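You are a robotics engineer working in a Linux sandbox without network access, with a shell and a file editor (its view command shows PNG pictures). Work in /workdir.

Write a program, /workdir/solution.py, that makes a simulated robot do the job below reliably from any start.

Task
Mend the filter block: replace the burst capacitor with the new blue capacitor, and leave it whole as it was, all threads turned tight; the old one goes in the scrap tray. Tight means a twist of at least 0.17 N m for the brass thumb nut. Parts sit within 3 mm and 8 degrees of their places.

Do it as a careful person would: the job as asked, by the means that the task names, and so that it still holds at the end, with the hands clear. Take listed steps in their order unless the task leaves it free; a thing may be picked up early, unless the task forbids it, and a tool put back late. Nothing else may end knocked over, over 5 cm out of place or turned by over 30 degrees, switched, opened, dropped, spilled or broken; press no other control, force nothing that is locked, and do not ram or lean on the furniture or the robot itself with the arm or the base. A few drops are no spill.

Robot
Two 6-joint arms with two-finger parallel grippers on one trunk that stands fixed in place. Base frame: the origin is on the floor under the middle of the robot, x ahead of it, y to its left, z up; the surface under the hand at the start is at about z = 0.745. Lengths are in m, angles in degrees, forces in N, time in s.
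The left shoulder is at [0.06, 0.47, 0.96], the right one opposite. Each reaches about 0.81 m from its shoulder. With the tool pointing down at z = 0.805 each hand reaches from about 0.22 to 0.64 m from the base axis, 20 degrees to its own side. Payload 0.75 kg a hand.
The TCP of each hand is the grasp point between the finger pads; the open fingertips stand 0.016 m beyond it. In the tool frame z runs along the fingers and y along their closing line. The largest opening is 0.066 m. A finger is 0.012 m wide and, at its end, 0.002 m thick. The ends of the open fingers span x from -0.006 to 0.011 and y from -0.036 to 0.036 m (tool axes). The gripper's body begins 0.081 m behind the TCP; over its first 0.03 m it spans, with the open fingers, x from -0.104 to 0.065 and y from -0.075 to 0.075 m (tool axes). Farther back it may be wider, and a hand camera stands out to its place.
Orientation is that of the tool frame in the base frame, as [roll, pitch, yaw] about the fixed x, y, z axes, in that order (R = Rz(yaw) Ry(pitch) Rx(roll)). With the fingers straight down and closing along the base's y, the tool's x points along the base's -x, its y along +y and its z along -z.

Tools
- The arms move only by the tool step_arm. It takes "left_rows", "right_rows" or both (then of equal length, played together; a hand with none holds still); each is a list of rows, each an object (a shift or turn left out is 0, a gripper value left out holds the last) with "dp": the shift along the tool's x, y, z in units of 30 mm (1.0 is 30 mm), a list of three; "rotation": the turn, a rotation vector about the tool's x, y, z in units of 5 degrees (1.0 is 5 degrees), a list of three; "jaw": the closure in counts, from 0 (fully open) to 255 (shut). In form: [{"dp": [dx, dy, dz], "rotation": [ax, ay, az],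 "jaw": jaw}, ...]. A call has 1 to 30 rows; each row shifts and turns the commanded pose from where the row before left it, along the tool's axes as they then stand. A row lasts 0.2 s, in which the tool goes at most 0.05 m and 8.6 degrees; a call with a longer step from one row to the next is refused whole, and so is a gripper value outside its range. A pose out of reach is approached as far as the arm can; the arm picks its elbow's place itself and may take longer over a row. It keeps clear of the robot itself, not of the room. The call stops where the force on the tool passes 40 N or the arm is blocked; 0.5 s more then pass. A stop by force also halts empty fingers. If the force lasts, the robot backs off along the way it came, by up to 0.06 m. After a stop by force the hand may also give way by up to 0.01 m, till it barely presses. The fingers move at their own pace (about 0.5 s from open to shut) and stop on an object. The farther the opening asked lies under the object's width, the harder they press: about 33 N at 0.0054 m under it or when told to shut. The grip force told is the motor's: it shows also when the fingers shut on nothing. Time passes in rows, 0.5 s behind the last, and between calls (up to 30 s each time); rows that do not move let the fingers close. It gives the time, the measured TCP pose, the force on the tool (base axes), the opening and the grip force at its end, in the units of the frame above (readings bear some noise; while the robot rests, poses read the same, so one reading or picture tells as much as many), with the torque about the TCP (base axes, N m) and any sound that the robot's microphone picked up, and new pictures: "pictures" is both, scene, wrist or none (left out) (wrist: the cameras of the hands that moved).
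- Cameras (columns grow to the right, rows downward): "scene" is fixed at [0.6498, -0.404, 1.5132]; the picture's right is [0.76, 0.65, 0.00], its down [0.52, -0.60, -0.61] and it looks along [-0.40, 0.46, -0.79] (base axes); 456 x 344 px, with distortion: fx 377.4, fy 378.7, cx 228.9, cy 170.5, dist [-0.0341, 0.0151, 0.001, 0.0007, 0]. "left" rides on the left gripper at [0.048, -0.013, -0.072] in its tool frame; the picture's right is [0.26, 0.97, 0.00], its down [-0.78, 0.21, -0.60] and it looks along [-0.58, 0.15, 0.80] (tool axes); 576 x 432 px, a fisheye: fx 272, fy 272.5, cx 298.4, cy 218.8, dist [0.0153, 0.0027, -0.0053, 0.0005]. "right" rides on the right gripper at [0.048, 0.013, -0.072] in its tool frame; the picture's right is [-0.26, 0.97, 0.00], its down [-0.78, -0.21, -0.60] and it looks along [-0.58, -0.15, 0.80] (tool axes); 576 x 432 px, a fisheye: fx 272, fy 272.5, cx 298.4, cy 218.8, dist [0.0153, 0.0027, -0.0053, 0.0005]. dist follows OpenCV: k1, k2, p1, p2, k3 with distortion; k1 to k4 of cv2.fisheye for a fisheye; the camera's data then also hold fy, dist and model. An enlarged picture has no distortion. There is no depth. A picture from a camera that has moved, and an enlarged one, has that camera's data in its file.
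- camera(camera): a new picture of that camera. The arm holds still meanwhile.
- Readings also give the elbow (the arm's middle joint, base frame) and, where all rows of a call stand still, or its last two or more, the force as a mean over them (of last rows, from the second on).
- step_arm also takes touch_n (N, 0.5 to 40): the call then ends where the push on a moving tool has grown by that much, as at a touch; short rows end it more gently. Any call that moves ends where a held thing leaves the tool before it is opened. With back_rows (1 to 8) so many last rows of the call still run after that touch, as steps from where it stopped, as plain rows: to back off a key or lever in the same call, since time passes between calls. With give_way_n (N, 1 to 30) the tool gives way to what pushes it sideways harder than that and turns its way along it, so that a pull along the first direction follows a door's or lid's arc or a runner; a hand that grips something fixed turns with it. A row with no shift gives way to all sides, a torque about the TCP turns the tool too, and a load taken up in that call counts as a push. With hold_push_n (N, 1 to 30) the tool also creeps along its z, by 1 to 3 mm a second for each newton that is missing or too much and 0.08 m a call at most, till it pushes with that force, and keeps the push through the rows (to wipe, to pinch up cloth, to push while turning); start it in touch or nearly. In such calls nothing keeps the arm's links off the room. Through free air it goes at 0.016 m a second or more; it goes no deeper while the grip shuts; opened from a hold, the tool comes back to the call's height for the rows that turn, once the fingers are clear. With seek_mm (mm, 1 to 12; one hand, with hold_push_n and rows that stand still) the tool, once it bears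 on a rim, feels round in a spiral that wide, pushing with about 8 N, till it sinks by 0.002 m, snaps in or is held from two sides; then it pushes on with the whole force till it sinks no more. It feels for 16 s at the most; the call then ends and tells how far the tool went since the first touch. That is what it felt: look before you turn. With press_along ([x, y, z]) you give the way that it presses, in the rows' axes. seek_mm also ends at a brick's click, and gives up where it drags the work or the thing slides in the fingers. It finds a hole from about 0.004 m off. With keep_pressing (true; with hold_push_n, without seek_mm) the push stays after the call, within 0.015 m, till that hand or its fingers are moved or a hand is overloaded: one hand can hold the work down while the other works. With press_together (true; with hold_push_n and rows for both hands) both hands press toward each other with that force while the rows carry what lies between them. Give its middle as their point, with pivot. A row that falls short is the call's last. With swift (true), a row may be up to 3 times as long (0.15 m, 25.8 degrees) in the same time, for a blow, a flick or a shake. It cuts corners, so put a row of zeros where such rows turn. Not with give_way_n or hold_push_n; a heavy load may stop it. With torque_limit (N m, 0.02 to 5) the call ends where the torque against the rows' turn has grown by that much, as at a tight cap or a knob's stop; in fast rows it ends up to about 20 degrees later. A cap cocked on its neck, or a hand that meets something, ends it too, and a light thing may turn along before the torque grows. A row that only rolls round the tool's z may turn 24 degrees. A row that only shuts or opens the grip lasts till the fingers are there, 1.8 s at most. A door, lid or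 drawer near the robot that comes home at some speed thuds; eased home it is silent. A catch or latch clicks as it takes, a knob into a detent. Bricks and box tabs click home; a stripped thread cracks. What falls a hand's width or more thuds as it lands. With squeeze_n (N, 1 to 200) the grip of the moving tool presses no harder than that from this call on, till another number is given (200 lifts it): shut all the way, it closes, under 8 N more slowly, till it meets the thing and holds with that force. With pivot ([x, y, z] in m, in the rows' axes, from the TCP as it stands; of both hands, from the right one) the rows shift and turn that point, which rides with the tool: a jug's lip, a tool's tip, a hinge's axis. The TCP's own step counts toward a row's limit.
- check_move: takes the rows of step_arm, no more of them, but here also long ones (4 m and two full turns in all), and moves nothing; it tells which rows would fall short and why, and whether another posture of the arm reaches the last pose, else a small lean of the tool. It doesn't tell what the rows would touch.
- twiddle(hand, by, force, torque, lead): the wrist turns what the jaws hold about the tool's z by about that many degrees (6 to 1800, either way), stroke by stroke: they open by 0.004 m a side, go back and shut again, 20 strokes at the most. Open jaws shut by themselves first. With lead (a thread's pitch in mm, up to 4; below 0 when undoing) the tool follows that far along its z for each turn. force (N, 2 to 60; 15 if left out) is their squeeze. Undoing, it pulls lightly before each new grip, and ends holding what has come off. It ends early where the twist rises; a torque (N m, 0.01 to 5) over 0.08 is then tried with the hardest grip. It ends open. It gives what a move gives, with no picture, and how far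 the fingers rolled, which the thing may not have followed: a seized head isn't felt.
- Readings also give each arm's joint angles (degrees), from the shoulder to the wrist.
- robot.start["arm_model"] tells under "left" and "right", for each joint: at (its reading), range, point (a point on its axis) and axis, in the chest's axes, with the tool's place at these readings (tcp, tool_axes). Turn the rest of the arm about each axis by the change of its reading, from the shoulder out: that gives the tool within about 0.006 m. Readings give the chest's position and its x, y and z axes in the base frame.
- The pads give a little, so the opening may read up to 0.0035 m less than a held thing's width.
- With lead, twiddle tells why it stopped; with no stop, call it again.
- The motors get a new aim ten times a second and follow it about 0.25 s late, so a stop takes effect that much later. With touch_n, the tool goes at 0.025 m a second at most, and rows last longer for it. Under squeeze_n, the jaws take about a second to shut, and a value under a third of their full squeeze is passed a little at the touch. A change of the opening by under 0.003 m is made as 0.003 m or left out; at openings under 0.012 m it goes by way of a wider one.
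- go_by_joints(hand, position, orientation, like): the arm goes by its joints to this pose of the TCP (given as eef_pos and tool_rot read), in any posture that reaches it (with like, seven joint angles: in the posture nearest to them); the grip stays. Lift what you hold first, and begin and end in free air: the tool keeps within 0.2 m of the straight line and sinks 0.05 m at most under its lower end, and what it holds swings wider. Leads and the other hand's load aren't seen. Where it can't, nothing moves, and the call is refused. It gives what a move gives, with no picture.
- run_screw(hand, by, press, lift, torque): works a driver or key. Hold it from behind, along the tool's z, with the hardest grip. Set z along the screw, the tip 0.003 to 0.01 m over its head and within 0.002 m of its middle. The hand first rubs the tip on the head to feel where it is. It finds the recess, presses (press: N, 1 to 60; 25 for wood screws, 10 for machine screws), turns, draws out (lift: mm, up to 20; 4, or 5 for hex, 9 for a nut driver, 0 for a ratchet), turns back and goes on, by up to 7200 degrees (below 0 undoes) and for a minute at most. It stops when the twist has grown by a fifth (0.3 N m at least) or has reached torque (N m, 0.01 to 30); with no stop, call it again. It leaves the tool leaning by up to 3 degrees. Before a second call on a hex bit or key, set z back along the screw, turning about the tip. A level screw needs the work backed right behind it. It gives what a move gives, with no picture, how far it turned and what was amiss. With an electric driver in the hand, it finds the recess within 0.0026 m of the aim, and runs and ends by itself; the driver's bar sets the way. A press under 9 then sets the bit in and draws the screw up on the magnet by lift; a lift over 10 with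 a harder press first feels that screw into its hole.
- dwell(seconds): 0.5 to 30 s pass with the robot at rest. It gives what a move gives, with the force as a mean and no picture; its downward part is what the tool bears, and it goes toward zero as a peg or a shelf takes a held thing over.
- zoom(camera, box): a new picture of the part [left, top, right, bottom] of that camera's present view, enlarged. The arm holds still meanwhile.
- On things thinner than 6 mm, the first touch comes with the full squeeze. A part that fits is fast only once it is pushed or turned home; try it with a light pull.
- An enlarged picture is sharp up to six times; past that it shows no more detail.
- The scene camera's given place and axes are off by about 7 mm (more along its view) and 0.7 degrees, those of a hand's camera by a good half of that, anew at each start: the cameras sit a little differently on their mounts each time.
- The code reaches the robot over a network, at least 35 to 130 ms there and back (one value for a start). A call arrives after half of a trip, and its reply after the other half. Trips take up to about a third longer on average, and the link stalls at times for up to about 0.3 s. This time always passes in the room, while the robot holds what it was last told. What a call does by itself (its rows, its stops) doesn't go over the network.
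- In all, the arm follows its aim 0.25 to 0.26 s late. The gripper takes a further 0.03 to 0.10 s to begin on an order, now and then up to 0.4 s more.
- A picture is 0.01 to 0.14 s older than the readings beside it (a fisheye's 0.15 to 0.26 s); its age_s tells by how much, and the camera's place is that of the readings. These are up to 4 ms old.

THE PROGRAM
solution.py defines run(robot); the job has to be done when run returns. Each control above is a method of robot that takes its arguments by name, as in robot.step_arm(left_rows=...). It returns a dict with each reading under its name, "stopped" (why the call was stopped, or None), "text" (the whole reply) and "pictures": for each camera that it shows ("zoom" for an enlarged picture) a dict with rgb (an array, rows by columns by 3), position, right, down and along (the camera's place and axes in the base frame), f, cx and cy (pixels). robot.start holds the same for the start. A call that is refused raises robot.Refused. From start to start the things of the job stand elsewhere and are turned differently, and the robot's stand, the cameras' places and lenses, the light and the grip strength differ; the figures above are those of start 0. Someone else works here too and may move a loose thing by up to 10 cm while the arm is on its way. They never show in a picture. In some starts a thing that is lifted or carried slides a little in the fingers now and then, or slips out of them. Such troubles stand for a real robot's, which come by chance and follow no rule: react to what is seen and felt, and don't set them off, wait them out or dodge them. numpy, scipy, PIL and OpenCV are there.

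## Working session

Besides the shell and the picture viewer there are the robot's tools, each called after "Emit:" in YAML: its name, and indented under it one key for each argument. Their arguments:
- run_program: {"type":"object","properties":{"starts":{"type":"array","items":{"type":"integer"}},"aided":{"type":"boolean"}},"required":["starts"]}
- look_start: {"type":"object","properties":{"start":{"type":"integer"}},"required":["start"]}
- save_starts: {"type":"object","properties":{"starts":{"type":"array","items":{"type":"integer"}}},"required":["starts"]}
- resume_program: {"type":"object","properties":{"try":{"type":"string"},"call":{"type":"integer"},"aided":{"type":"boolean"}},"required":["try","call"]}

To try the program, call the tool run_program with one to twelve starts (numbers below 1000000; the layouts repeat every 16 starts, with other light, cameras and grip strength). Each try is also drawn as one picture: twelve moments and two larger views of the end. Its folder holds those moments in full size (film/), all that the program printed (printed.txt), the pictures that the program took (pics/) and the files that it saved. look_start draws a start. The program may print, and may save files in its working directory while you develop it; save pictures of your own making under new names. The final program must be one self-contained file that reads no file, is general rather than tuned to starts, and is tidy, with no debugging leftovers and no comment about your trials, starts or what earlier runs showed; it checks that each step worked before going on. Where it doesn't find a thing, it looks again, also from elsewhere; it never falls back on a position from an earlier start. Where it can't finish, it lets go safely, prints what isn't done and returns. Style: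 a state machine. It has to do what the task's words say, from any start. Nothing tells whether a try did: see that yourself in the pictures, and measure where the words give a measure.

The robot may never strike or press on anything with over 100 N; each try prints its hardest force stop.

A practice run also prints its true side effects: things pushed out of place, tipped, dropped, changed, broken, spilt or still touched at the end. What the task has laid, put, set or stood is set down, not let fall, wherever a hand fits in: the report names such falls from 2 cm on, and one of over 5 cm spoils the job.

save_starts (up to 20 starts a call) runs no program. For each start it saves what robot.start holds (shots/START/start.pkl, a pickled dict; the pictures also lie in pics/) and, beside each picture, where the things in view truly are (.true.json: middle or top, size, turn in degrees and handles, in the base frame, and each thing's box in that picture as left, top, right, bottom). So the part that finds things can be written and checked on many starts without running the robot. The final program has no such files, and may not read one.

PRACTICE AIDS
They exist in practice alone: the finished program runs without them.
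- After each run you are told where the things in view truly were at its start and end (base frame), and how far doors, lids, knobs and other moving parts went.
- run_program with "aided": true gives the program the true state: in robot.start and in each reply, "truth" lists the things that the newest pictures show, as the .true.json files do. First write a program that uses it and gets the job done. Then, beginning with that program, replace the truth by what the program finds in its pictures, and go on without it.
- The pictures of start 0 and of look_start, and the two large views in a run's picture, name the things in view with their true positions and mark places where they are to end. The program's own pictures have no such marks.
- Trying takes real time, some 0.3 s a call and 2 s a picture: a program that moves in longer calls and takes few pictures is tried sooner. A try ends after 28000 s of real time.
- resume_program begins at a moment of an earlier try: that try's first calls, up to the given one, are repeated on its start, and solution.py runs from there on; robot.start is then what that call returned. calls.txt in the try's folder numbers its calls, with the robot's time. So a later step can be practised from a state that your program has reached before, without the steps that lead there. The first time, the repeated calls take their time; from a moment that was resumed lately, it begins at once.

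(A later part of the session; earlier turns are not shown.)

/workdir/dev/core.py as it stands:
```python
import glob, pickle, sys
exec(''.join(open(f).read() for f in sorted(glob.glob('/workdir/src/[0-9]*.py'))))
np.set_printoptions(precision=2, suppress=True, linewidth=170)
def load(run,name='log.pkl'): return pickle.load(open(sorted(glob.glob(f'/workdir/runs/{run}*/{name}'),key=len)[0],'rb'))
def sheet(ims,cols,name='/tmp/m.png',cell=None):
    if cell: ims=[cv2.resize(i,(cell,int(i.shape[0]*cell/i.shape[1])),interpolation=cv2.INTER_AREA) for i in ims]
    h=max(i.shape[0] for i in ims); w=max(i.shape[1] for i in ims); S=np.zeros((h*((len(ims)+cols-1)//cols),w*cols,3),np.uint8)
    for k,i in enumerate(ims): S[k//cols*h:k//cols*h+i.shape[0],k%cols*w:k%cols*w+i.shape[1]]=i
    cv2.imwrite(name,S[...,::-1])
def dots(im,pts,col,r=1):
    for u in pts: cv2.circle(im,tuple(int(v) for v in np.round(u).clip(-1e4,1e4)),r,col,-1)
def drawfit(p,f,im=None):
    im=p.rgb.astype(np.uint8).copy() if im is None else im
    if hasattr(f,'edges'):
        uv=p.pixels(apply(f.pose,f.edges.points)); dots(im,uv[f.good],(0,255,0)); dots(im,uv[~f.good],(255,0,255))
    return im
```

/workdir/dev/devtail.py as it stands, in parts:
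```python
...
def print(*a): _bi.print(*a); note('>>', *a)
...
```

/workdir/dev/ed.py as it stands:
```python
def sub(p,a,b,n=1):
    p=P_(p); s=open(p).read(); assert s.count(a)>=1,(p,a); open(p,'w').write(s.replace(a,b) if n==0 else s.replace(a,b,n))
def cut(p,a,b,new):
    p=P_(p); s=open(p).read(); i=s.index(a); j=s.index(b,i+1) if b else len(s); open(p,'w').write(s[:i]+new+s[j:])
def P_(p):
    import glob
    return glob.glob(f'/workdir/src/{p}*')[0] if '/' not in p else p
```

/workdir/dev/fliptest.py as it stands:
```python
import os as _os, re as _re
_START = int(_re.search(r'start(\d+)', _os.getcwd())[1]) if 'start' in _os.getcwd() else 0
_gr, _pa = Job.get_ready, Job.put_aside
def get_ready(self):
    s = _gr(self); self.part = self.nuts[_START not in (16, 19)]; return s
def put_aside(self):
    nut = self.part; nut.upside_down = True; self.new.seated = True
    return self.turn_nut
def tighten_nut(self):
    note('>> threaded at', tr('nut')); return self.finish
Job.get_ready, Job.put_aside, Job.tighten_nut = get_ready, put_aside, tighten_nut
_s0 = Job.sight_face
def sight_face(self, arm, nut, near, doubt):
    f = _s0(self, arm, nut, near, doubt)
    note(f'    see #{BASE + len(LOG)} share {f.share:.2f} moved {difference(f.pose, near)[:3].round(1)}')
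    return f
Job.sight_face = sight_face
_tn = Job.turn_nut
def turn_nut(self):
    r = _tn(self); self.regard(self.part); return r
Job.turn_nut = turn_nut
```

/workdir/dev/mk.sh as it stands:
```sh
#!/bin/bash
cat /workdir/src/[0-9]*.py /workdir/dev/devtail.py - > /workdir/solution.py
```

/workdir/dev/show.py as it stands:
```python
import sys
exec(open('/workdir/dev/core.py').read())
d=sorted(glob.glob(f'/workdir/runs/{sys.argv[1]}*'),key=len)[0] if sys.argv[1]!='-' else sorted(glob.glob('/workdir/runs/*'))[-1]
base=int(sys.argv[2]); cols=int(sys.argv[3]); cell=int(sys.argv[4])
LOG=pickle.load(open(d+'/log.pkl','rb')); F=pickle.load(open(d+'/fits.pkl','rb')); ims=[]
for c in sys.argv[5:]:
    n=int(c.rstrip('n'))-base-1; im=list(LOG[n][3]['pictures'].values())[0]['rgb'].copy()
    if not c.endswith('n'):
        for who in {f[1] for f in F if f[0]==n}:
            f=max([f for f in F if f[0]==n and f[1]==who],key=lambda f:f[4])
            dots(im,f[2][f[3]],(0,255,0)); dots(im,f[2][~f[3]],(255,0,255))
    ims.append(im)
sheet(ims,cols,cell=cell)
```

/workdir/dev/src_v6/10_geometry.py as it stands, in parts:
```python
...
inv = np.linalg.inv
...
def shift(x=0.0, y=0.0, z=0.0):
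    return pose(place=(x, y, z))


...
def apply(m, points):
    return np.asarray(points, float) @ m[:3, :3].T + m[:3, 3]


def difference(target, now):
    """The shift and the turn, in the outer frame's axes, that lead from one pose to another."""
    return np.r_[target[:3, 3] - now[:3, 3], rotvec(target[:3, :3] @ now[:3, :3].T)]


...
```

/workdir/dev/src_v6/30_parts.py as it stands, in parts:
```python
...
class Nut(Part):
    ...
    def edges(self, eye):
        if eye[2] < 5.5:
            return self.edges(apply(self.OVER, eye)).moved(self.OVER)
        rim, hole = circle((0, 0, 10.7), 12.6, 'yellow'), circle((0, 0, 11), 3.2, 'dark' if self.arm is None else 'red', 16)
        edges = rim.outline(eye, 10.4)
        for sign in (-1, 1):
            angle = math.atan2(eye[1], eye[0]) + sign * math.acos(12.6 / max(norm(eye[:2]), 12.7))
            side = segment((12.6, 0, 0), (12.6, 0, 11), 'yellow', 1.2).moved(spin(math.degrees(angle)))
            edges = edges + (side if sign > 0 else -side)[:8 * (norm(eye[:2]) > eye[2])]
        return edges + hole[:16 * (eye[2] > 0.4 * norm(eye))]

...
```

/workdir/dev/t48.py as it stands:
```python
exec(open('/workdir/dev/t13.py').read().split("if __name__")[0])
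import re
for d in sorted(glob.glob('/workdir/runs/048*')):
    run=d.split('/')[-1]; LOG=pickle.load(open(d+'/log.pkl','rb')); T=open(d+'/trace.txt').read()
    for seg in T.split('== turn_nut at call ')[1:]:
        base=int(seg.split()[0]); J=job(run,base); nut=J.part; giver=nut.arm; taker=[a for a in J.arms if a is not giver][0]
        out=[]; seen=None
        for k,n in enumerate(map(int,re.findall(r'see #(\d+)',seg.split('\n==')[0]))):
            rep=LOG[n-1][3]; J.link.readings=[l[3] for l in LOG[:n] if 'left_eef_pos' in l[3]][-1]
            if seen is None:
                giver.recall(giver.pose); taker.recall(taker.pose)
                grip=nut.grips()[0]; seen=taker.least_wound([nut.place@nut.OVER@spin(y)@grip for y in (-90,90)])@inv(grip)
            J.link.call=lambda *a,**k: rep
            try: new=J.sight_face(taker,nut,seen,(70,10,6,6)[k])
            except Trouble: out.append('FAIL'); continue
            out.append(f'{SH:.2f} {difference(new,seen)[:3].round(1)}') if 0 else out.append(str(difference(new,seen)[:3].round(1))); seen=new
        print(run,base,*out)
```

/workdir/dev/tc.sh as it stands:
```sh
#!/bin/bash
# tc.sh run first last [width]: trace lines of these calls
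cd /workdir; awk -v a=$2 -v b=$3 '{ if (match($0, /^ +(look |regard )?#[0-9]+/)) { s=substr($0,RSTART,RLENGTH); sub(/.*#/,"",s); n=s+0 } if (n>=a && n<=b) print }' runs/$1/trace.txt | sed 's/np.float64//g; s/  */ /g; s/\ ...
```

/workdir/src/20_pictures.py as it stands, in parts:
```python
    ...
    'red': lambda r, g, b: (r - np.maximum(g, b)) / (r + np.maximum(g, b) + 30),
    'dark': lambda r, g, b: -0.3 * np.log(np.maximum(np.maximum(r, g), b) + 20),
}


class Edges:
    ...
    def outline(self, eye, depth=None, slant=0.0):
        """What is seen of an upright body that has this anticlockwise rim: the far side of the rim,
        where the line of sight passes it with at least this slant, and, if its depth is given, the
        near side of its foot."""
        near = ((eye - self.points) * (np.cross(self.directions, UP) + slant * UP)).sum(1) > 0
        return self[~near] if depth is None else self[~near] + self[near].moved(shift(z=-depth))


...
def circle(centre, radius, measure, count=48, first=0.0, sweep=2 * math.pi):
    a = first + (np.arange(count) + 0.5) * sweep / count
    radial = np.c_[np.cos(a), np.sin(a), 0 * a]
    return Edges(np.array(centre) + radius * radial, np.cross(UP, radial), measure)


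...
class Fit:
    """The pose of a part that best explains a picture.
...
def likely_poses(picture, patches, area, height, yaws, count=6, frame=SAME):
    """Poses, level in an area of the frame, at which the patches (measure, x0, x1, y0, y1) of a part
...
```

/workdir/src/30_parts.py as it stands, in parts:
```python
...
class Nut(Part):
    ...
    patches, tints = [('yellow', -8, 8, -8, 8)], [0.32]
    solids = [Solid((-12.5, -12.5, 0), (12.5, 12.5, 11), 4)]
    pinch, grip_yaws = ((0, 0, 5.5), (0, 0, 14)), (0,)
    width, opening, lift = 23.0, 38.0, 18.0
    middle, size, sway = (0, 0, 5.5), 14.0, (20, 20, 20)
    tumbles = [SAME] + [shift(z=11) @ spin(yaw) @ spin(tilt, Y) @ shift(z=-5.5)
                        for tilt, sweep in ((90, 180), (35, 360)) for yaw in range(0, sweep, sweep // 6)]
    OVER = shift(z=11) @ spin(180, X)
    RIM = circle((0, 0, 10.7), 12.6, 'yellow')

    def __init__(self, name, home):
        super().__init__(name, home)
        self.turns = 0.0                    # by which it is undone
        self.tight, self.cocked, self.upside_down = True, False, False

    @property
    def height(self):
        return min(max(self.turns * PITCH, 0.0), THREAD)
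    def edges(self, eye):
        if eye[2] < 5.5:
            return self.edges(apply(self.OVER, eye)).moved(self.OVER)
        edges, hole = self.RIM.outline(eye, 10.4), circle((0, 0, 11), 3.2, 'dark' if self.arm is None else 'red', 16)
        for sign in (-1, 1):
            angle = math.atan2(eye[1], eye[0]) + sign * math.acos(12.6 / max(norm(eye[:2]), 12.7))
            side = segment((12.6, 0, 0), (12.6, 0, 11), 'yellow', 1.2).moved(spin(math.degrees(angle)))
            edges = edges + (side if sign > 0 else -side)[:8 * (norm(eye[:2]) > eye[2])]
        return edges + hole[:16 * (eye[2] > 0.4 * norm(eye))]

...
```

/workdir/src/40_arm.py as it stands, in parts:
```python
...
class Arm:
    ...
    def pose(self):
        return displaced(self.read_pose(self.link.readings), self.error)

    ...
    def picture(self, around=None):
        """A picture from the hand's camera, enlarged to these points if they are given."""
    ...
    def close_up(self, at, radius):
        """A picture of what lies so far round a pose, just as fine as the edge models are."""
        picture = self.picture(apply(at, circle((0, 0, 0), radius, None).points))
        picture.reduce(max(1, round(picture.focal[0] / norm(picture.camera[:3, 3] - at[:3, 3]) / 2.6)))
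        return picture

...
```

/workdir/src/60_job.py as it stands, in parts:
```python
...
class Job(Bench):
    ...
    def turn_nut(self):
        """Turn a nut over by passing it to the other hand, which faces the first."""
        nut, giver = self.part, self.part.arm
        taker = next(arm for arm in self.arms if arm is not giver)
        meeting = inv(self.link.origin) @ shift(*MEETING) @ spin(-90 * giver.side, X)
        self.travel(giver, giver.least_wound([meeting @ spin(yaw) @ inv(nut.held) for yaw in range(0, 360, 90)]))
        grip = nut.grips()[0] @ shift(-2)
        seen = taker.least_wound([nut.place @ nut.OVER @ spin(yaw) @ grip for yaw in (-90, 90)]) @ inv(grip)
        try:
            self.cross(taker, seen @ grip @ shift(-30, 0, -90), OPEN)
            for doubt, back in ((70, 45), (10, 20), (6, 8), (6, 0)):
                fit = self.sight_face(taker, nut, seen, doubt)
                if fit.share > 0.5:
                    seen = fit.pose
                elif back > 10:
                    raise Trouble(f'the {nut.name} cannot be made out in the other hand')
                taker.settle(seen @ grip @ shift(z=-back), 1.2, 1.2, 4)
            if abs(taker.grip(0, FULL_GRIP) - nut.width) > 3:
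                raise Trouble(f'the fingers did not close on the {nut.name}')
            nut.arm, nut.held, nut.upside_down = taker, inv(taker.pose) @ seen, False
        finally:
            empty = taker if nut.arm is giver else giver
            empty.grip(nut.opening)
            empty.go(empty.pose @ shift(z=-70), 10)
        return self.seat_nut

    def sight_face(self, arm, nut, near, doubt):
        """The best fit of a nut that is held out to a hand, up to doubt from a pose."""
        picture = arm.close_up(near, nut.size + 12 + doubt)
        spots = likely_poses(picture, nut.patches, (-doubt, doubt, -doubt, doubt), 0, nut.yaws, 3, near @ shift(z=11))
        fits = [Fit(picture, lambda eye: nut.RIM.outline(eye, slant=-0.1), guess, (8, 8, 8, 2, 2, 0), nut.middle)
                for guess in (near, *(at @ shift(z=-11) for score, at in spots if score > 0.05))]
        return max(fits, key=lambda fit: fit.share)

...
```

Emit:
run_program:
  starts: [19,16,22,26,29]
  aided: true

```text
start 19: the program ran to its end; ended at 288 s after 171 calls; force stops 0; side effects: none; picture: runs/049_start19/film.png
truly, at the start (base frame, m): grey filter cover middle [0.425, 0.08, 0.8], turned -90.0 degrees; blue capacitor middle [0.344, 0.152, 0.768], turned -86.0 degrees; brass thumb nut middle [0.425, 0.144, 0.823], turned -90.0 degrees; brass thumb nut middle [0.425, 0.016, 0.823], turned -90.0 degrees; scrap tray top [0.448, -0.145, 0.761], turned -90.0 degrees; filter block middle [0.453, 0.08, 0.793], turned -90.0 degrees; scrap tray middle [0.448, -0.145, 0.769], turned -90.0 degrees; filter board middle [0.438, 0.08, 0.761], turned -90.0 degrees; spare preamp valve middle [0.635, 0.295, 0.798], turned -90.0 degrees; speaker plug middle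 [0.578, -0.12, 0.752], turned -177.0 degrees; spare rectifier valve middle [0.63, 0.41, 0.815], turned -90.0 degrees
truly, at the end (base frame, m): grey filter cover middle [0.425, 0.08, 0.8], turned -90.0 degrees; blue capacitor middle [0.344, 0.152, 0.768], turned -86.0 degrees; brass thumb nut middle [0.424, 0.144, 0.829], turned 174.0 degrees; brass thumb nut middle [0.425, 0.016, 0.823], turned -90.0 degrees; scrap tray top [0.448, -0.145, 0.761], turned -90.0 degrees; glass fuse middle [0.587, 0.31, 0.779], turned -90.0 degrees; scrap tray middle [0.448, -0.145, 0.769], turned -90.0 degrees; spare rectifier valve middle [0.63, 0.41, 0.815], turned -90.0 degrees; spare power valve middle [0.63, 0.47, 0.817], turned -90.0 degrees; valve rack middle [0.615, 0.35, 0.756], turned -90.0 degrees; filter block middle [0.453, 0.08, 0.793], turned -90.0 degrees; filter board middle [0.438, 0.08, 0.761], turned -90.0 degrees; speaker lead middle [0.624, -0.265, 0.748]; rectifier retainer middle [0.673, -0.588, 0.857], turned to -0.0 degrees (shut 0.0, open 14.0); speaker plug middle [0.578, -0.12, 0.752], turned -177.0 degrees
truly, parts that move: test button slides from 0 (shut) to 2 (open) mm: -0 at the start, -0 to -0 on the way, -0 at the end; valve type knob turns from -50 (shut) to 100 (open) degrees: -0 at the start, -0 to -0 on the way, -0 at the end; bench outlet switch turns from -12 (shut) to 12 (open) degrees: -12 at the start, -12 to -12 on the way, -12 at the end; rectifier retainer turns from 0 (shut) to 14 (open) degrees: -0 at the start, -0 to -0 on the way, -0 at the end
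seat_nut: the left nut is upside down

start 16: the program ran to its end; ended at 299 s after 165 calls; force stops 0; side effects: none; picture: runs/049_start16/film.png
truly, at the start (base frame, m): grey filter cover middle [0.375, 0.03, 0.8], turned -90.0 degrees; blue capacitor middle [0.472, 0.245, 0.768], turned 171.0 degrees; brass thumb nut middle [0.375, 0.094, 0.823], turned -90.0 degrees; brass thumb nut middle [0.375, -0.034, 0.823], turned -90.0 degrees; scrap tray top [0.398, -0.195, 0.761], turned -90.0 degrees; scrap tray middle [0.398, -0.195, 0.769], turned -90.0 degrees; filter block middle [0.403, 0.03, 0.793], turned -90.0 degrees; filter board middle [0.388, 0.03, 0.761], turned -90.0 degrees; speaker plug middle [0.528, -0.17, 0.752], turned -177.0 degrees; dummy load middle [0.608, -0.09, 0.781], turned -90.0 degrees; speaker lead middle [0.574, -0.315, 0.748]
truly, at the end (base frame, m): grey filter cover middle [0.375, 0.03, 0.8], turned -90.0 degrees; blue capacitor middle [0.472, 0.245, 0.768], turned 171.0 degrees; brass thumb nut middle [0.375, 0.094, 0.829], turned 143.0 degrees; brass thumb nut middle [0.375, -0.034, 0.823], turned -90.0 degrees; scrap tray top [0.398, -0.195, 0.761], turned -90.0 degrees; scrap tray middle [0.398, -0.195, 0.769], turned -90.0 degrees; spare power valve middle [0.58, 0.42, 0.817], turned -90.0 degrees; spare rectifier valve middle [0.58, 0.36, 0.815], turned -90.0 degrees; glass fuse middle [0.537, 0.26, 0.779], turned -90.0 degrees; blackened fuse middle [0.537, 0.215, 0.779], turned -90.0 degrees; valve rack middle [0.565, 0.3, 0.756], turned -90.0 degrees; speaker lead middle [0.574, -0.315, 0.748]; spare preamp valve middle [0.585, 0.245, 0.798], turned -90.0 degrees; speaker plug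 middle [0.528, -0.17, 0.752], turned -177.0 degrees; glass beaker middle [0.63, 0.505, 0.8], turned -90.0 degrees; filter block middle [0.403, 0.03, 0.793], turned -90.0 degrees
truly, parts that move: test button slides from 0 (shut) to 2 (open) mm: -0 at the start, -0 to -0 on the way, -0 at the end; valve type knob turns from -50 (shut) to 100 (open) degrees: -0 at the start, -0 to -0 on the way, -0 at the end; bench outlet switch turns from -12 (shut) to 12 (open) degrees: -12 at the start, -12 to -12 on the way, -12 at the end
seat_nut: the left nut is upside down

start 22: the program ran to its end; ended at 287 s after 166 calls; force stops 0; side effects: none; picture: runs/049_start22/film.png
truly, at the start (base frame, m): grey filter cover middle [0.425, 0.03, 0.8], turned -90.0 degrees; blue capacitor middle [0.35, 0.137, 0.768], turned -171.0 degrees; brass thumb nut middle [0.425, 0.094, 0.823], turned -90.0 degrees; brass thumb nut middle [0.425, -0.034, 0.823], turned -90.0 degrees; scrap tray top [0.448, -0.195, 0.761], turned -90.0 degrees; scrap tray middle [0.448, -0.195, 0.769], turned -90.0 degrees; filter block middle [0.453, 0.03, 0.793], turned -90.0 degrees; filter board middle [0.438, 0.03, 0.761], turned -90.0 degrees; speaker plug middle [0.578, -0.17, 0.752], turned -177.0 degrees; dummy load middle [0.657, -0.09, 0.781], turned -90.0 degrees; speaker lead middle [0.624, -0.315, 0.748]; spare preamp valve middle [0.635, 0.245, 0.798], turned -90.0 degrees; amplifier cord middle [0.711, -0.328, 0.768]; valve rack middle [0.615, 0.3, 0.756], turned -90.0 degrees; spare rectifier valve middle [0.63, 0.36, 0.815], turned -90.0 degrees; amplifier plug middle [0.755, 0.022, 0.793], turned -90.0 degrees
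truly, at the end (base frame, m): grey filter cover middle [0.424, 0.029, 0.8], turned -90.0 degrees; blue capacitor middle [0.35, 0.137, 0.768], turned -171.0 degrees; brass thumb nut middle [0.425, 0.093, 0.823], turned -90.0 degrees; brass thumb nut middle [0.424, -0.035, 0.829], turned 172.0 degrees; scrap tray top [0.448, -0.195, 0.761], turned -90.0 degrees; scrap tray middle [0.448, -0.195, 0.769], turned -90.0 degrees; spare rectifier valve middle [0.63, 0.36, 0.815], turned -90.0 degrees; glass fuse middle [0.587, 0.26, 0.779], turned -90.0 degrees; blackened fuse middle [0.587, 0.215, 0.779], turned -90.0 degrees; valve rack middle [0.615, 0.3, 0.756], turned -90.0 degrees; speaker lead middle [0.624, -0.315, 0.748]; speaker plug middle [0.578, -0.17, 0.752], turned -177.0 degrees; spare preamp valve middle [0.635, 0.245, 0.798], turned -90.0 degrees
truly, parts that move: test button slides from 0 (shut) to 2 (open) mm: -0 at the start, -0 to -0 on the way, -0 at the end; bench outlet switch turns from -12 (shut) to 12 (open) degrees: -12 at the start, -12 to -12 on the way, -12 at the end; valve type knob turns from -50 (shut) to 100 (open) degrees: -0 at the start, -0 to -0 on the way, -0 at the end
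seat_nut: the right nut is upside down

start 26: the program ran to its end; ended at 232 s after 118 calls; force stops 0; side effects: none; picture: runs/049_start26/film.png
truly, at the start (base frame, m): grey filter cover middle [0.425, 0.13, 0.8], turned -90.0 degrees; blue capacitor middle [0.411, 0.294, 0.768], turned -63.0 degrees; brass thumb nut middle [0.425, 0.194, 0.823], turned -90.0 degrees; brass thumb nut middle [0.425, 0.066, 0.823], turned -90.0 degrees; scrap tray top [0.448, -0.095, 0.761], turned -90.0 degrees; scrap tray middle [0.448, -0.095, 0.769], turned -90.0 degrees; filter block middle [0.453, 0.13, 0.793], turned -90.0 degrees; filter board middle [0.438, 0.13, 0.761], turned -90.0 degrees; speaker plug middle [0.578, -0.07, 0.752], turned -177.0 degrees; spare rectifier valve middle [0.63, 0.46, 0.815], turned -90.0 degrees; spare preamp valve middle [0.635, 0.345, 0.798], turned -90.0 degrees; dummy load middle [0.658, 0.01, 0.781], turned -90.0 degrees; valve rack middle [0.615, 0.4, 0.756], turned -90.0 degrees; spare power valve middle [0.63, 0.52, 0.817], turned -90.0 degrees; speaker lead middle [0.624, -0.215, 0.748]; valve type knob middle [0.761, 0.42, 0.829], turned to -0.0 degrees (shut -50.0, open 100.0)
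truly, at the end (base frame, m): grey filter cover middle [0.425, 0.13, 0.8], turned -90.0 degrees; blue capacitor middle [0.411, 0.294, 0.768], turned -63.0 degrees; brass thumb nut middle [0.425, 0.194, 0.823], turned -90.0 degrees; brass thumb nut middle [0.346, -0.014, 0.762], turned 142.0 degrees; scrap tray top [0.448, -0.095, 0.761], turned -90.0 degrees; filter block middle [0.453, 0.13, 0.793], turned -90.0 degrees; filter board middle [0.438, 0.13, 0.761], turned -90.0 degrees; scrap tray middle [0.448, -0.095, 0.769], turned -90.0 degrees; valve rack middle [0.615, 0.4, 0.756], turned -90.0 degrees; rectifier retainer middle [0.673, -0.538, 0.857], turned to -0.0 degrees (shut 0.0, open 14.0); speaker lead middle [0.624, -0.215, 0.748]
truly, parts that move: valve type knob turns from -50 (shut) to 100 (open) degrees: -0 at the start, -0 to -0 on the way, -0 at the end; test button slides from 0 (shut) to 2 (open) mm: -0 at the start, -0 to -0 on the way, -0 at the end; bench outlet switch turns from -12 (shut) to 12 (open) degrees: -12 at the start, -12 to -12 on the way, -12 at the end; rectifier retainer turns from 0 (shut) to 14 (open) degrees: -0 at the start, -0 to -0 on the way, -0 at the end
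turn_nut: the right nut cannot be made out in the other hand
turn_nut: the right nut cannot be made out in the other hand
turn_nut: the right nut cannot be made out in the other hand
turn_nut: the right nut cannot be made out in the other hand
turn_nut: the right nut cannot be made out in the other hand
turn_nut: the right nut cannot be made out in the other hand
turn_nut: the right nut cannot be made out in the other hand
turn_nut: the right nut cannot be made out in the other hand
Not done: the burst capacitor is not in the scrap tray
Not done: the right nut is not tight

start 29: the program ran to its end; ended at 344 s after 202 calls; force stops 0; side effects: none; picture: runs/049_start29/film.png
truly, at the start (base frame, m): grey filter cover middle [0.425, 0.03, 0.8], turned -90.0 degrees; blue capacitor middle [0.347, 0.036, 0.768], turned -103.0 degrees; brass thumb nut middle [0.425, 0.094, 0.823], turned -90.0 degrees; brass thumb nut middle [0.425, -0.034, 0.823], turned -90.0 degrees; scrap tray top [0.448, -0.195, 0.761], turned -90.0 degrees; filter block middle [0.453, 0.03, 0.793], turned -90.0 degrees; filter board middle [0.438, 0.03, 0.761], turned -90.0 degrees; scrap tray middle [0.448, -0.195, 0.769], turned -90.0 degrees; spare preamp valve middle [0.635, 0.245, 0.798], turned -90.0 degrees; valve rack middle [0.615, 0.3, 0.756], turned -90.0 degrees; speaker plug middle [0.578, -0.17, 0.752], turned -177.0 degrees; spare rectifier valve middle [0.63, 0.36, 0.815], turned -90.0 degrees; spare power valve middle [0.63, 0.42, 0.817], turned -90.0 degrees; dummy load middle [0.657, -0.09, 0.781], turned -90.0 degrees; test button middle [0.767, 0.205, 0.822], slid to -0.0 (shut 0.0, open 0.002); bench outlet switch middle [0.759, 0.1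, 0.784], turned to -12.0 degrees (shut -12.0, open 12.0)
truly, at the end (base frame, m): grey filter cover middle [0.425, 0.03, 0.8], turned -90.0 degrees; blue capacitor middle [0.347, 0.036, 0.768], turned -103.0 degrees; brass thumb nut middle [0.425, 0.094, 0.823], turned -90.0 degrees; brass thumb nut middle [0.425, -0.034, 0.829], turned 171.0 degrees; scrap tray top [0.448, -0.195, 0.761], turned -90.0 degrees; scrap tray middle [0.448, -0.195, 0.769], turned -90.0 degrees; spare rectifier valve middle [0.63, 0.36, 0.815], turned -90.0 degrees; spare power valve middle [0.63, 0.42, 0.817], turned -90.0 degrees; glass fuse middle [0.587, 0.26, 0.779], turned -90.0 degrees; blackened fuse middle [0.587, 0.215, 0.779], turned -90.0 degrees; valve rack middle [0.615, 0.3, 0.756], turned -90.0 degrees; spare preamp valve middle [0.635, 0.245, 0.798], turned -90.0 degrees; speaker lead middle [0.624, -0.315, 0.748]; speaker plug middle [0.578, -0.17, 0.752], turned -177.0 degrees; filter block middle [0.453, 0.03, 0.793], turned -90.0 degrees; filter board middle [0.438, 0.03, 0.761], turned -90.0 degrees
truly, parts that move: test button slides from 0 (shut) to 2 (open) mm: -0 at the start, -0 to -0 on the way, -0 at the end; bench outlet switch turns from -12 (shut) to 12 (open) degrees: -12 at the start, -12 to -12 on the way, -12 at the end; valve type knob turns from -50 (shut) to 100 (open) degrees: -0 at the start, -0 to -0 on the way, -0 at the end
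seat_nut: the right nut is upside down
seat_nut: the right hand was stopped: stopped in row 5 (right hand): the held thing left the tool; the commanded pose is now the measured one
```

```bash
cd /workdir; python3 dev/sum.py 049 | grep -v '^ *$'; grep -h -B1 '== seat_nut' runs/049*/trace.txt | grep regard | cut -c1-80;  grep -h 'see #' runs/049*/trace.txt | cut -c9-70 | paste - - - - | sed 's/  */ /g' | cut -c1-220
```

```text
049_start16 t=299 real 860 cpu 11 gr0 un8 tn47 sn65 r99 tn101 sn121 f162
   seek@97(7s) 
   !! t=182 seat_nut: the left nut is upside down
   seek@157(18s) 
   !! t=293 threaded at <brass t [0, 64, 11] 143.0 0> <brass t [0, -64, 5] -90.0 0>
049_start19 t=288 real 821 cpu 12 gr0 un11 tn53 sn73 r106 tn108 sn129 f168
   !! t=188 seat_nut: the left nut is upside down
   !! t=283 threaded at <brass t [-1, 64, 11] 174.0 0> <brass t [0, -64, 5] -90.0 0>
049_start22 t=287 real 807 cpu 12 gr0 un8 tn45 sn63 r108 tn110 sn130 f163
   !! t=192 seat_nut: the right nut is upside down
   !! t=281 threaded at <brass t [1, 64, 5] -90.0 0> <brass t [0, -64, 11] 172.0 0>
049_start26 t=232 real 619 cpu 7 gr0 un8 tn50 r55 tn56 r62 tn63 r69 tn70 r76 tn77 r83 tn84 r90 tn91 r97 tn98 gu104 f115
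   !! t=111 turn_nut: the right nut cannot be made out in the other hand
   !! t=124 turn_nut: the right nut cannot be made out in the other hand
   !! t=137 turn_nut: the right nut cannot be made out in the other hand
   !! t=150 turn_nut: the right nut cannot be made out in the other hand
   !! t=163 turn_nut: the right nut cannot be made out in the other hand
   !! t=176 turn_nut: the right nut cannot be made out in the other hand
   !! t=189 turn_nut: the right nut cannot be made out in the other hand
   !! t=202 turn_nut: the right nut cannot be made out in the other hand
   !! t=226 Not done: the burst capacitor is not in the scrap tray
   !! t=226 Not done: the right nut is not tight
049_start29 t=344 real 972 cpu 13 gr0 un8 tn51 sn72 r111 tn113 sn131 r154 sn159 f199
   !! t=196 seat_nut: the right nut is upside down
   STOP@154 
   !! t=272 seat_nut: the right hand was stopped: stopped in row 5 (right hand): the held thing left the tool; the commanded pose is now the measured one
   seek@194(8s) 
   !! t=338 threaded at <brass t [0, 64, 5] -90.0 0> <brass t [0, -64, 11] 171.0 0>
    regard #65 left nut True share 0.59 of 5 held [ 2.64 -0.21 20.27] change [ 0
    regard #121 left nut True share 0.58 of 5 held [ 2.36 -0.35 19.98] change [-
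    regard #73 left nut True share 0.53 of 5 held [ 2.01 -0.04 18.9 ] change [-0
    regard #129 left nut True share 0.52 of 5 held [ 1.41  0.14 17.7 ] change [ 
    regard #63 right nut True share 0.60 of 5 held [ 3.1   0.08 18.59] change [ 
    regard #130 right nut True share 0.45 of 5 held [ 3.38 -0.13 18.4 ] change [
    regard #72 right nut True share 0.67 of 1 held [ 2.88  0.37 19.25] change [ 
    regard #131 right nut True share 0.55 of 5 held [ 2.06  0.09 18.81] change [
#51 share 0.93 moved [27.1 -3.6 10.6]	#54 share 0.89 moved [-0.5 -0.1 0.3]	#57 share 0.86 moved [-0.3 -0.3 -0.3]	#60 share 0.59 moved [-0.2 -0.4 -0.2]
#105 share 0.93 moved [28.4 -3.4 9.9]	#108 share 0.82 moved [-0.4 -1.4 0.7]	#111 share 0.89 moved [-0.3 -0.6 0.2]	#114 share 0.64 moved [-0.8 -0.7 0.8]
#57 share 0.93 moved [37.8 2.4 29.1]	#61 share 0.82 moved [-1. 2.7 -4.5]	#65 share 0.84 moved [ 1.1 -1.1 -2.2]	#68 share 0.86 moved [-0. 0.4 -1.1]
#112 share 0.93 moved [38.9 3.7 29. ]	#115 share 0.76 moved [-0.7 2.6 -3.7]	#118 share 0.89 moved [ 0.5 0.2 -2.4]	#121 share 0.89 moved [-0. -0.3 -1.1]
#50 share 0.96 moved [ 0.2 -10.1 -2.1]	#53 share 0.84 moved [-1.1 0.9 -1.2]	#55 share 0.93 moved [-0.5 0. -1.2]	#57 share 0.93 moved [-0.5 0.6 -0.1]
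#115 share 0.96 moved [ -0.6 -10.4 -1.5]	#118 share 0.89 moved [-0.6 0.5 -1.5]	#120 share 0.93 moved [-0.4 -0.4 -1.4]	#123 share 0.93 moved [-0.7 0.2 -0.2]
#53 share 0.26 moved [ 55.7 2.1 -38.9]	#60 share 0.20 moved [ 55.5 0.2 -39.5]	#67 share 0.23 moved [ 57.2 0.4 -39.6]	#74 share 0.22 moved [ 56.7 0.2 -38.6]
#81 share 0.23 moved [ 57.1 0.7 -39.4]	#88 share 0.29 moved [ 57.2 0.9 -37.2]	#95 share 0.26 moved [ 55.3 -0.7 -39.3]	#102 share 0.22 moved [ 55. -0.4 -37.4]
#55 share 0.96 moved [-13.4 -2.3 -7.8]	#60 share 0.89 moved [-2.5 2.4 0.7]	#64 share 0.93 moved [-0.9 -0.2 0.3]	#67 share 0.93 moved [-0.5 0.5 0.1]
#117 share 0.96 moved [-13.4 -2.3 -9.3]	#120 share 0.87 moved [-2.3 1.8 1.2]	#123 share 0.89 moved [-0.7 0.8 -0. ]	#126 share 0.92 moved [-0.1 -0.2 -0.2]
```

```bash
cd /workdir; dev/tc.sh 049_start26 49 56 200; grep look runs/049_start26/trace.txt | head -5 | cut -c1-120; python3 dev/show.py 049_start26 0 1 600 53n
```

```text
 #49 l roll/undo_nut n=10 torqu=0.15 p=[0.2 -63.2 25.5] tilt=[-0.8 0.7] j=160 sp=546 F=[-0.1, 0.0, 0.7] tw=-0.03 gap=22.2 
 #50 l comes_off n=9 touch=6 p=[1.3 -64. 47.1] tilt=[-0.3 0.2] j=160 sp=549 F=[-1.1, 0.7, -2.1] tw=-0.03 gap=22.2 
== turn_nut at call 50
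 #51 l cross n=19 p=[-94. -101.7 186.6] tilt=[-0.5 -57.3] j=32 sp=365 F=[0.6, 0.4, 0.7] tw=0.02 gap=22.2 
 #52 r cross n=15 p=[-63. -217.7 178.5] tilt=[0.2 57.3] j=-55 sp=343 F=[-2.8, -1.2, 0.1] tw=-0.01 gap=66.0 
 see #53 share 0.26 moved [55.7 2.1 -38.9]
 #54 r grip/turn_nut n=1 p=[-62.8 -217.7 178.4] tilt=[0.2 57.3] j=-55 sp=343 F=[-1.8, -0.6, 0.9] tw=-0.01 gap=38.1 
 #55 r turn_nut n=7 p=[-61.1 -286.3 185.2] tilt=[0.4 57.3] j=-54 sp=314 F=[3.4, 1.0, -2.0] tw=0.03 gap=38.1 
>> turn_nut: the right nut cannot be made out in the other hand
== recover at call 55
== turn_nut at call 56
    look #4 share 0.91 of 1 spread 1.48 err [10.58 -4.77 -0.03  4.64 -0.23 -0.74]
    look #8 share 0.98 of 2 spread 1.63 err [13.96 -8.67 -3.51 -3.54 -1.44  3.05]
    look #11 share 0.98 of 1 spread 0.27 err [12.35 -5.09 -2.56  4.32 -1.32 -0.29]
    look #13 share 0.98 of 1 spread 0.28 err [12.41 -4.96 -2.98  4.3  -1.31 -0.33]
    look #110 share 0.95 of 1 spread 1.79 err [12.54 -7.8  -0.89  4.29 -1.66 -0.12]
```

View /tmp/m.png

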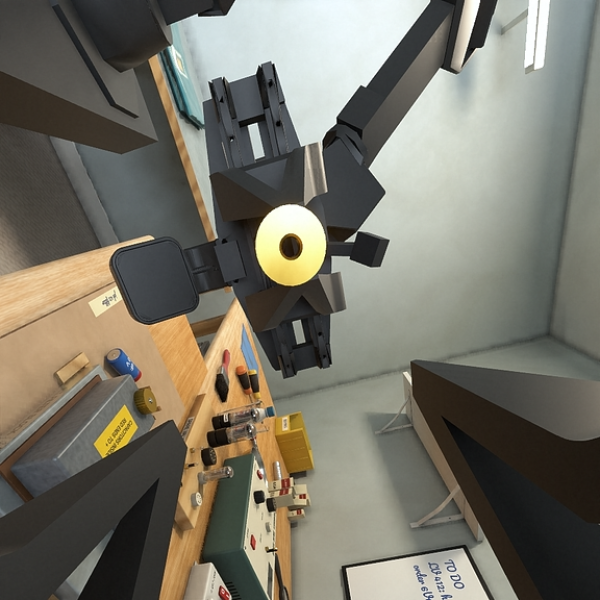

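```bash
cd /workdir; python3 - <<'E'
exec(open('/workdir/dev/ed.py').read())
sub('20',"    'dark': lambda r, g, b: -0.3 * np.log(np.maximum(np.maximum(r, g), b) + 20),\n","    'dark': lambda r, g, b: -0.3 * np.log(np.maximum(np.maximum(r, g), b) + 20),\n    'light': lambda r, g, b: 0.3 * np.log(r + 20),\n")
cut('60',"        spots = likely_poses(picture, nut.patches","    def tighten_nut",'''        fits = []
        for measure in ('yellow', 'light'):     # its face may glare
            rim = circle((0, 0, 0), 12.6, measure).outline(apply(inv(face), picture.camera[:3, 3]), slant=-0.1)
            spots = likely_poses(picture, [(measure, -8, 8, -8, 8)], (-doubt, doubt, -doubt, doubt), 0, (0,), 3, face)
            fits += [Fit(picture, lambda eye: rim, guess, (8, 8, 8, 2, 2, 0))
                     for guess in (face, *(at for score, at in spots if score > 0.05))]
        return max(fits, key=lambda fit: fit.share)

''')
sub('60',"def sight_face(self, arm, nut, near, doubt):","def sight_face(self, arm, face, doubt):")
sub('60',"arm.close_up(near, nut.size + 12 + doubt)","arm.close_up(face, 26 + doubt)")
sub('60',"The best fit of a nut that is held out to a hand, up to doubt from a pose.","The best fit of a nut's face that is held out to a hand, up to doubt from where it is expected.")
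sub('60',"self.sight_face(taker, nut, seen, doubt)","self.sight_face(taker, seen @ shift(z=10.7), doubt)")
sub('60',"seen = fit.pose\n","seen = fit.pose @ shift(z=-10.7)\n")
sub('30',"    RIM = circle((0, 0, 10.7), 12.6, 'yellow')\n","")
sub('30',"""        edges, hole = self.RIM.outline(eye, 10.4), circle((0, 0, 11), 3.2, 'dark' if self.arm is None else 'red', 16)
""","""        rim, hole = circle((0, 0, 10.7), 12.6, 'yellow'), circle((0, 0, 11), 3.2, 'dark' if self.arm is None else 'red', 16)
        edges = rim.outline(eye, 10.4)
""")
s=open('/workdir/dev/fliptest.py').read().replace('arm, nut, near, doubt','arm, near, doubt'); open('/workdir/dev/fliptest.py','w').write(s)
s=open('/workdir/dev/t48.py').read()
s=s.replace("glob.glob('/workdir/runs/048*')","glob.glob('/workdir/runs/049*')+glob.glob('/workdir/runs/048_start2[08]')")
i=s.index("            try: new"); j=s.index("        print(run")
s=s[:i]+'''            f=J.sight_face(taker,seen@shift(z=10.7),(70,10,6,6)[k]); new=f.pose@shift(z=-10.7)
            out.append(f'{f.edges.measures[0][0]}{f.share:.2f} {difference(new,seen)[:3].round(1)}'); seen=new
'''+s[j:]
open('/workdir/dev/t48.py','w').write(s)
E
python3 dev/t48.py
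```

```text
048_start20 50 y0.93 [ 0.2 -8.   9.7] y0.93 [ 1.2 -1.5 -2.7] y0.93 [ 1.3  0.1 -1. ] y0.93 [-0.   0.9 -0.8]
048_start20 109 y0.84 [ 0.3 -7.8  8.1]
048_start20 116 y0.84 [-0.6 -6.7  8. ]
048_start20 123 y0.84 [-0.7 -6.8  8.2]
048_start20 130 y0.84 [-0.8 -7.5  8. ]
048_start20 137 y0.84 [-0.4 -6.7  7.8]
048_start20 144 y0.84 [-0.4 -7.4  8.2] y0.89 [ 2.2 -2.2 -1.5] y0.93 [ 1.5 -0.3 -0.6] y0.93 [-0.  -0.9 -0.3]
048_start28 48 y0.93 [-25.2  10.2   4.4] y0.89 [ 1.1 -0.2 -1.6] y0.93 [1.4 0.5 0.5] y0.92 [ 1.8  0.1 -0.2]
048_start28 110 y0.93 [-24.9   8.8   2.7] y0.84 [ 0.3  1.4 -1.3] y0.84 [1.8 0.5 0.7]
048_start28 126 y0.85 [-25.7  10.2   2.9] y0.84 [ 0.8  0.4 -1.8] y0.89 [ 2.  -0.3 -0. ] y0.80 [ 2.1 -0.6 -0.5]
049_start16 47 y0.96 [27.4 -3.8 11.2] l0.89 [-0.5  0.1  0.3] y0.80 [-0.4 -0.3 -0.3] y0.59 [-0.2 -0.4 -0.2]
049_start16 101 y0.96 [28.1 -3.7  9.6] y0.84 [-0.3 -1.1  0.8] y0.89 [-0.1 -0.3  0.2] y0.64 [-0.7 -0.6  0.8]
049_start19 53 y0.96 [37.9  1.9 29.7] y0.82 [-0.9  3.  -4.4] y0.89 [ 1.1 -1.  -2.2] y0.86 [ 0.   0.5 -1.1]
049_start19 108 y0.96 [39.2  4.6 29.2] y0.76 [-1.   1.9 -3.8] y0.89 [ 0.6  0.4 -2.5] y0.89 [ 0.  -0.2 -1.1]
049_start22 45 y0.96 [ 0.8 -9.8 -1.4] y0.84 [-1.1  1.  -1.2] y0.93 [-0.5 -0.  -1.2] y0.93 [-0.5  0.6 -0.1]
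049_start22 110 y0.96 [ -0.  -10.1  -0.5] y0.89 [-0.6  0.4 -1.6] y0.93 [-0.5 -0.3 -1.4] y0.93 [-0.7  0.2 -0.2]
049_start26 50 l0.88 [ -2.8 -19.5  -0.6]
049_start26 56 l0.92 [ -2.2 -19.2  -0.9]
049_start26 63 l0.96 [ -2.6 -18.6  -1.3]
049_start26 70 l0.92 [ -2.4 -19.1  -1.3]
049_start26 77 l0.88 [ -2.6 -19.4  -1.1]
049_start26 84 l0.92 [ -3.3 -19.1  -0.8]
049_start26 91 l0.92 [ -2.1 -19.2  -1.5]
049_start26 98 l0.88 [ -2.7 -19.4  -1.5]
049_start29 51 y0.96 [-13.2  -2.2  -7. ] y0.89 [-2.5  2.4  0.7] y0.93 [-0.9 -0.2  0.3] y0.93 [-0.5  0.5  0.1]
049_start29 113 y0.96 [-13.1  -2.4  -8.6] y0.87 [-2.3  1.8  1.2] l0.89 [-0.8  1.1  0. ] y0.92 [ 0.1 -0.4 -0.3]
```

```bash
cd /workdir; dev/mk.sh </dev/null
```

```text
(no output)
```

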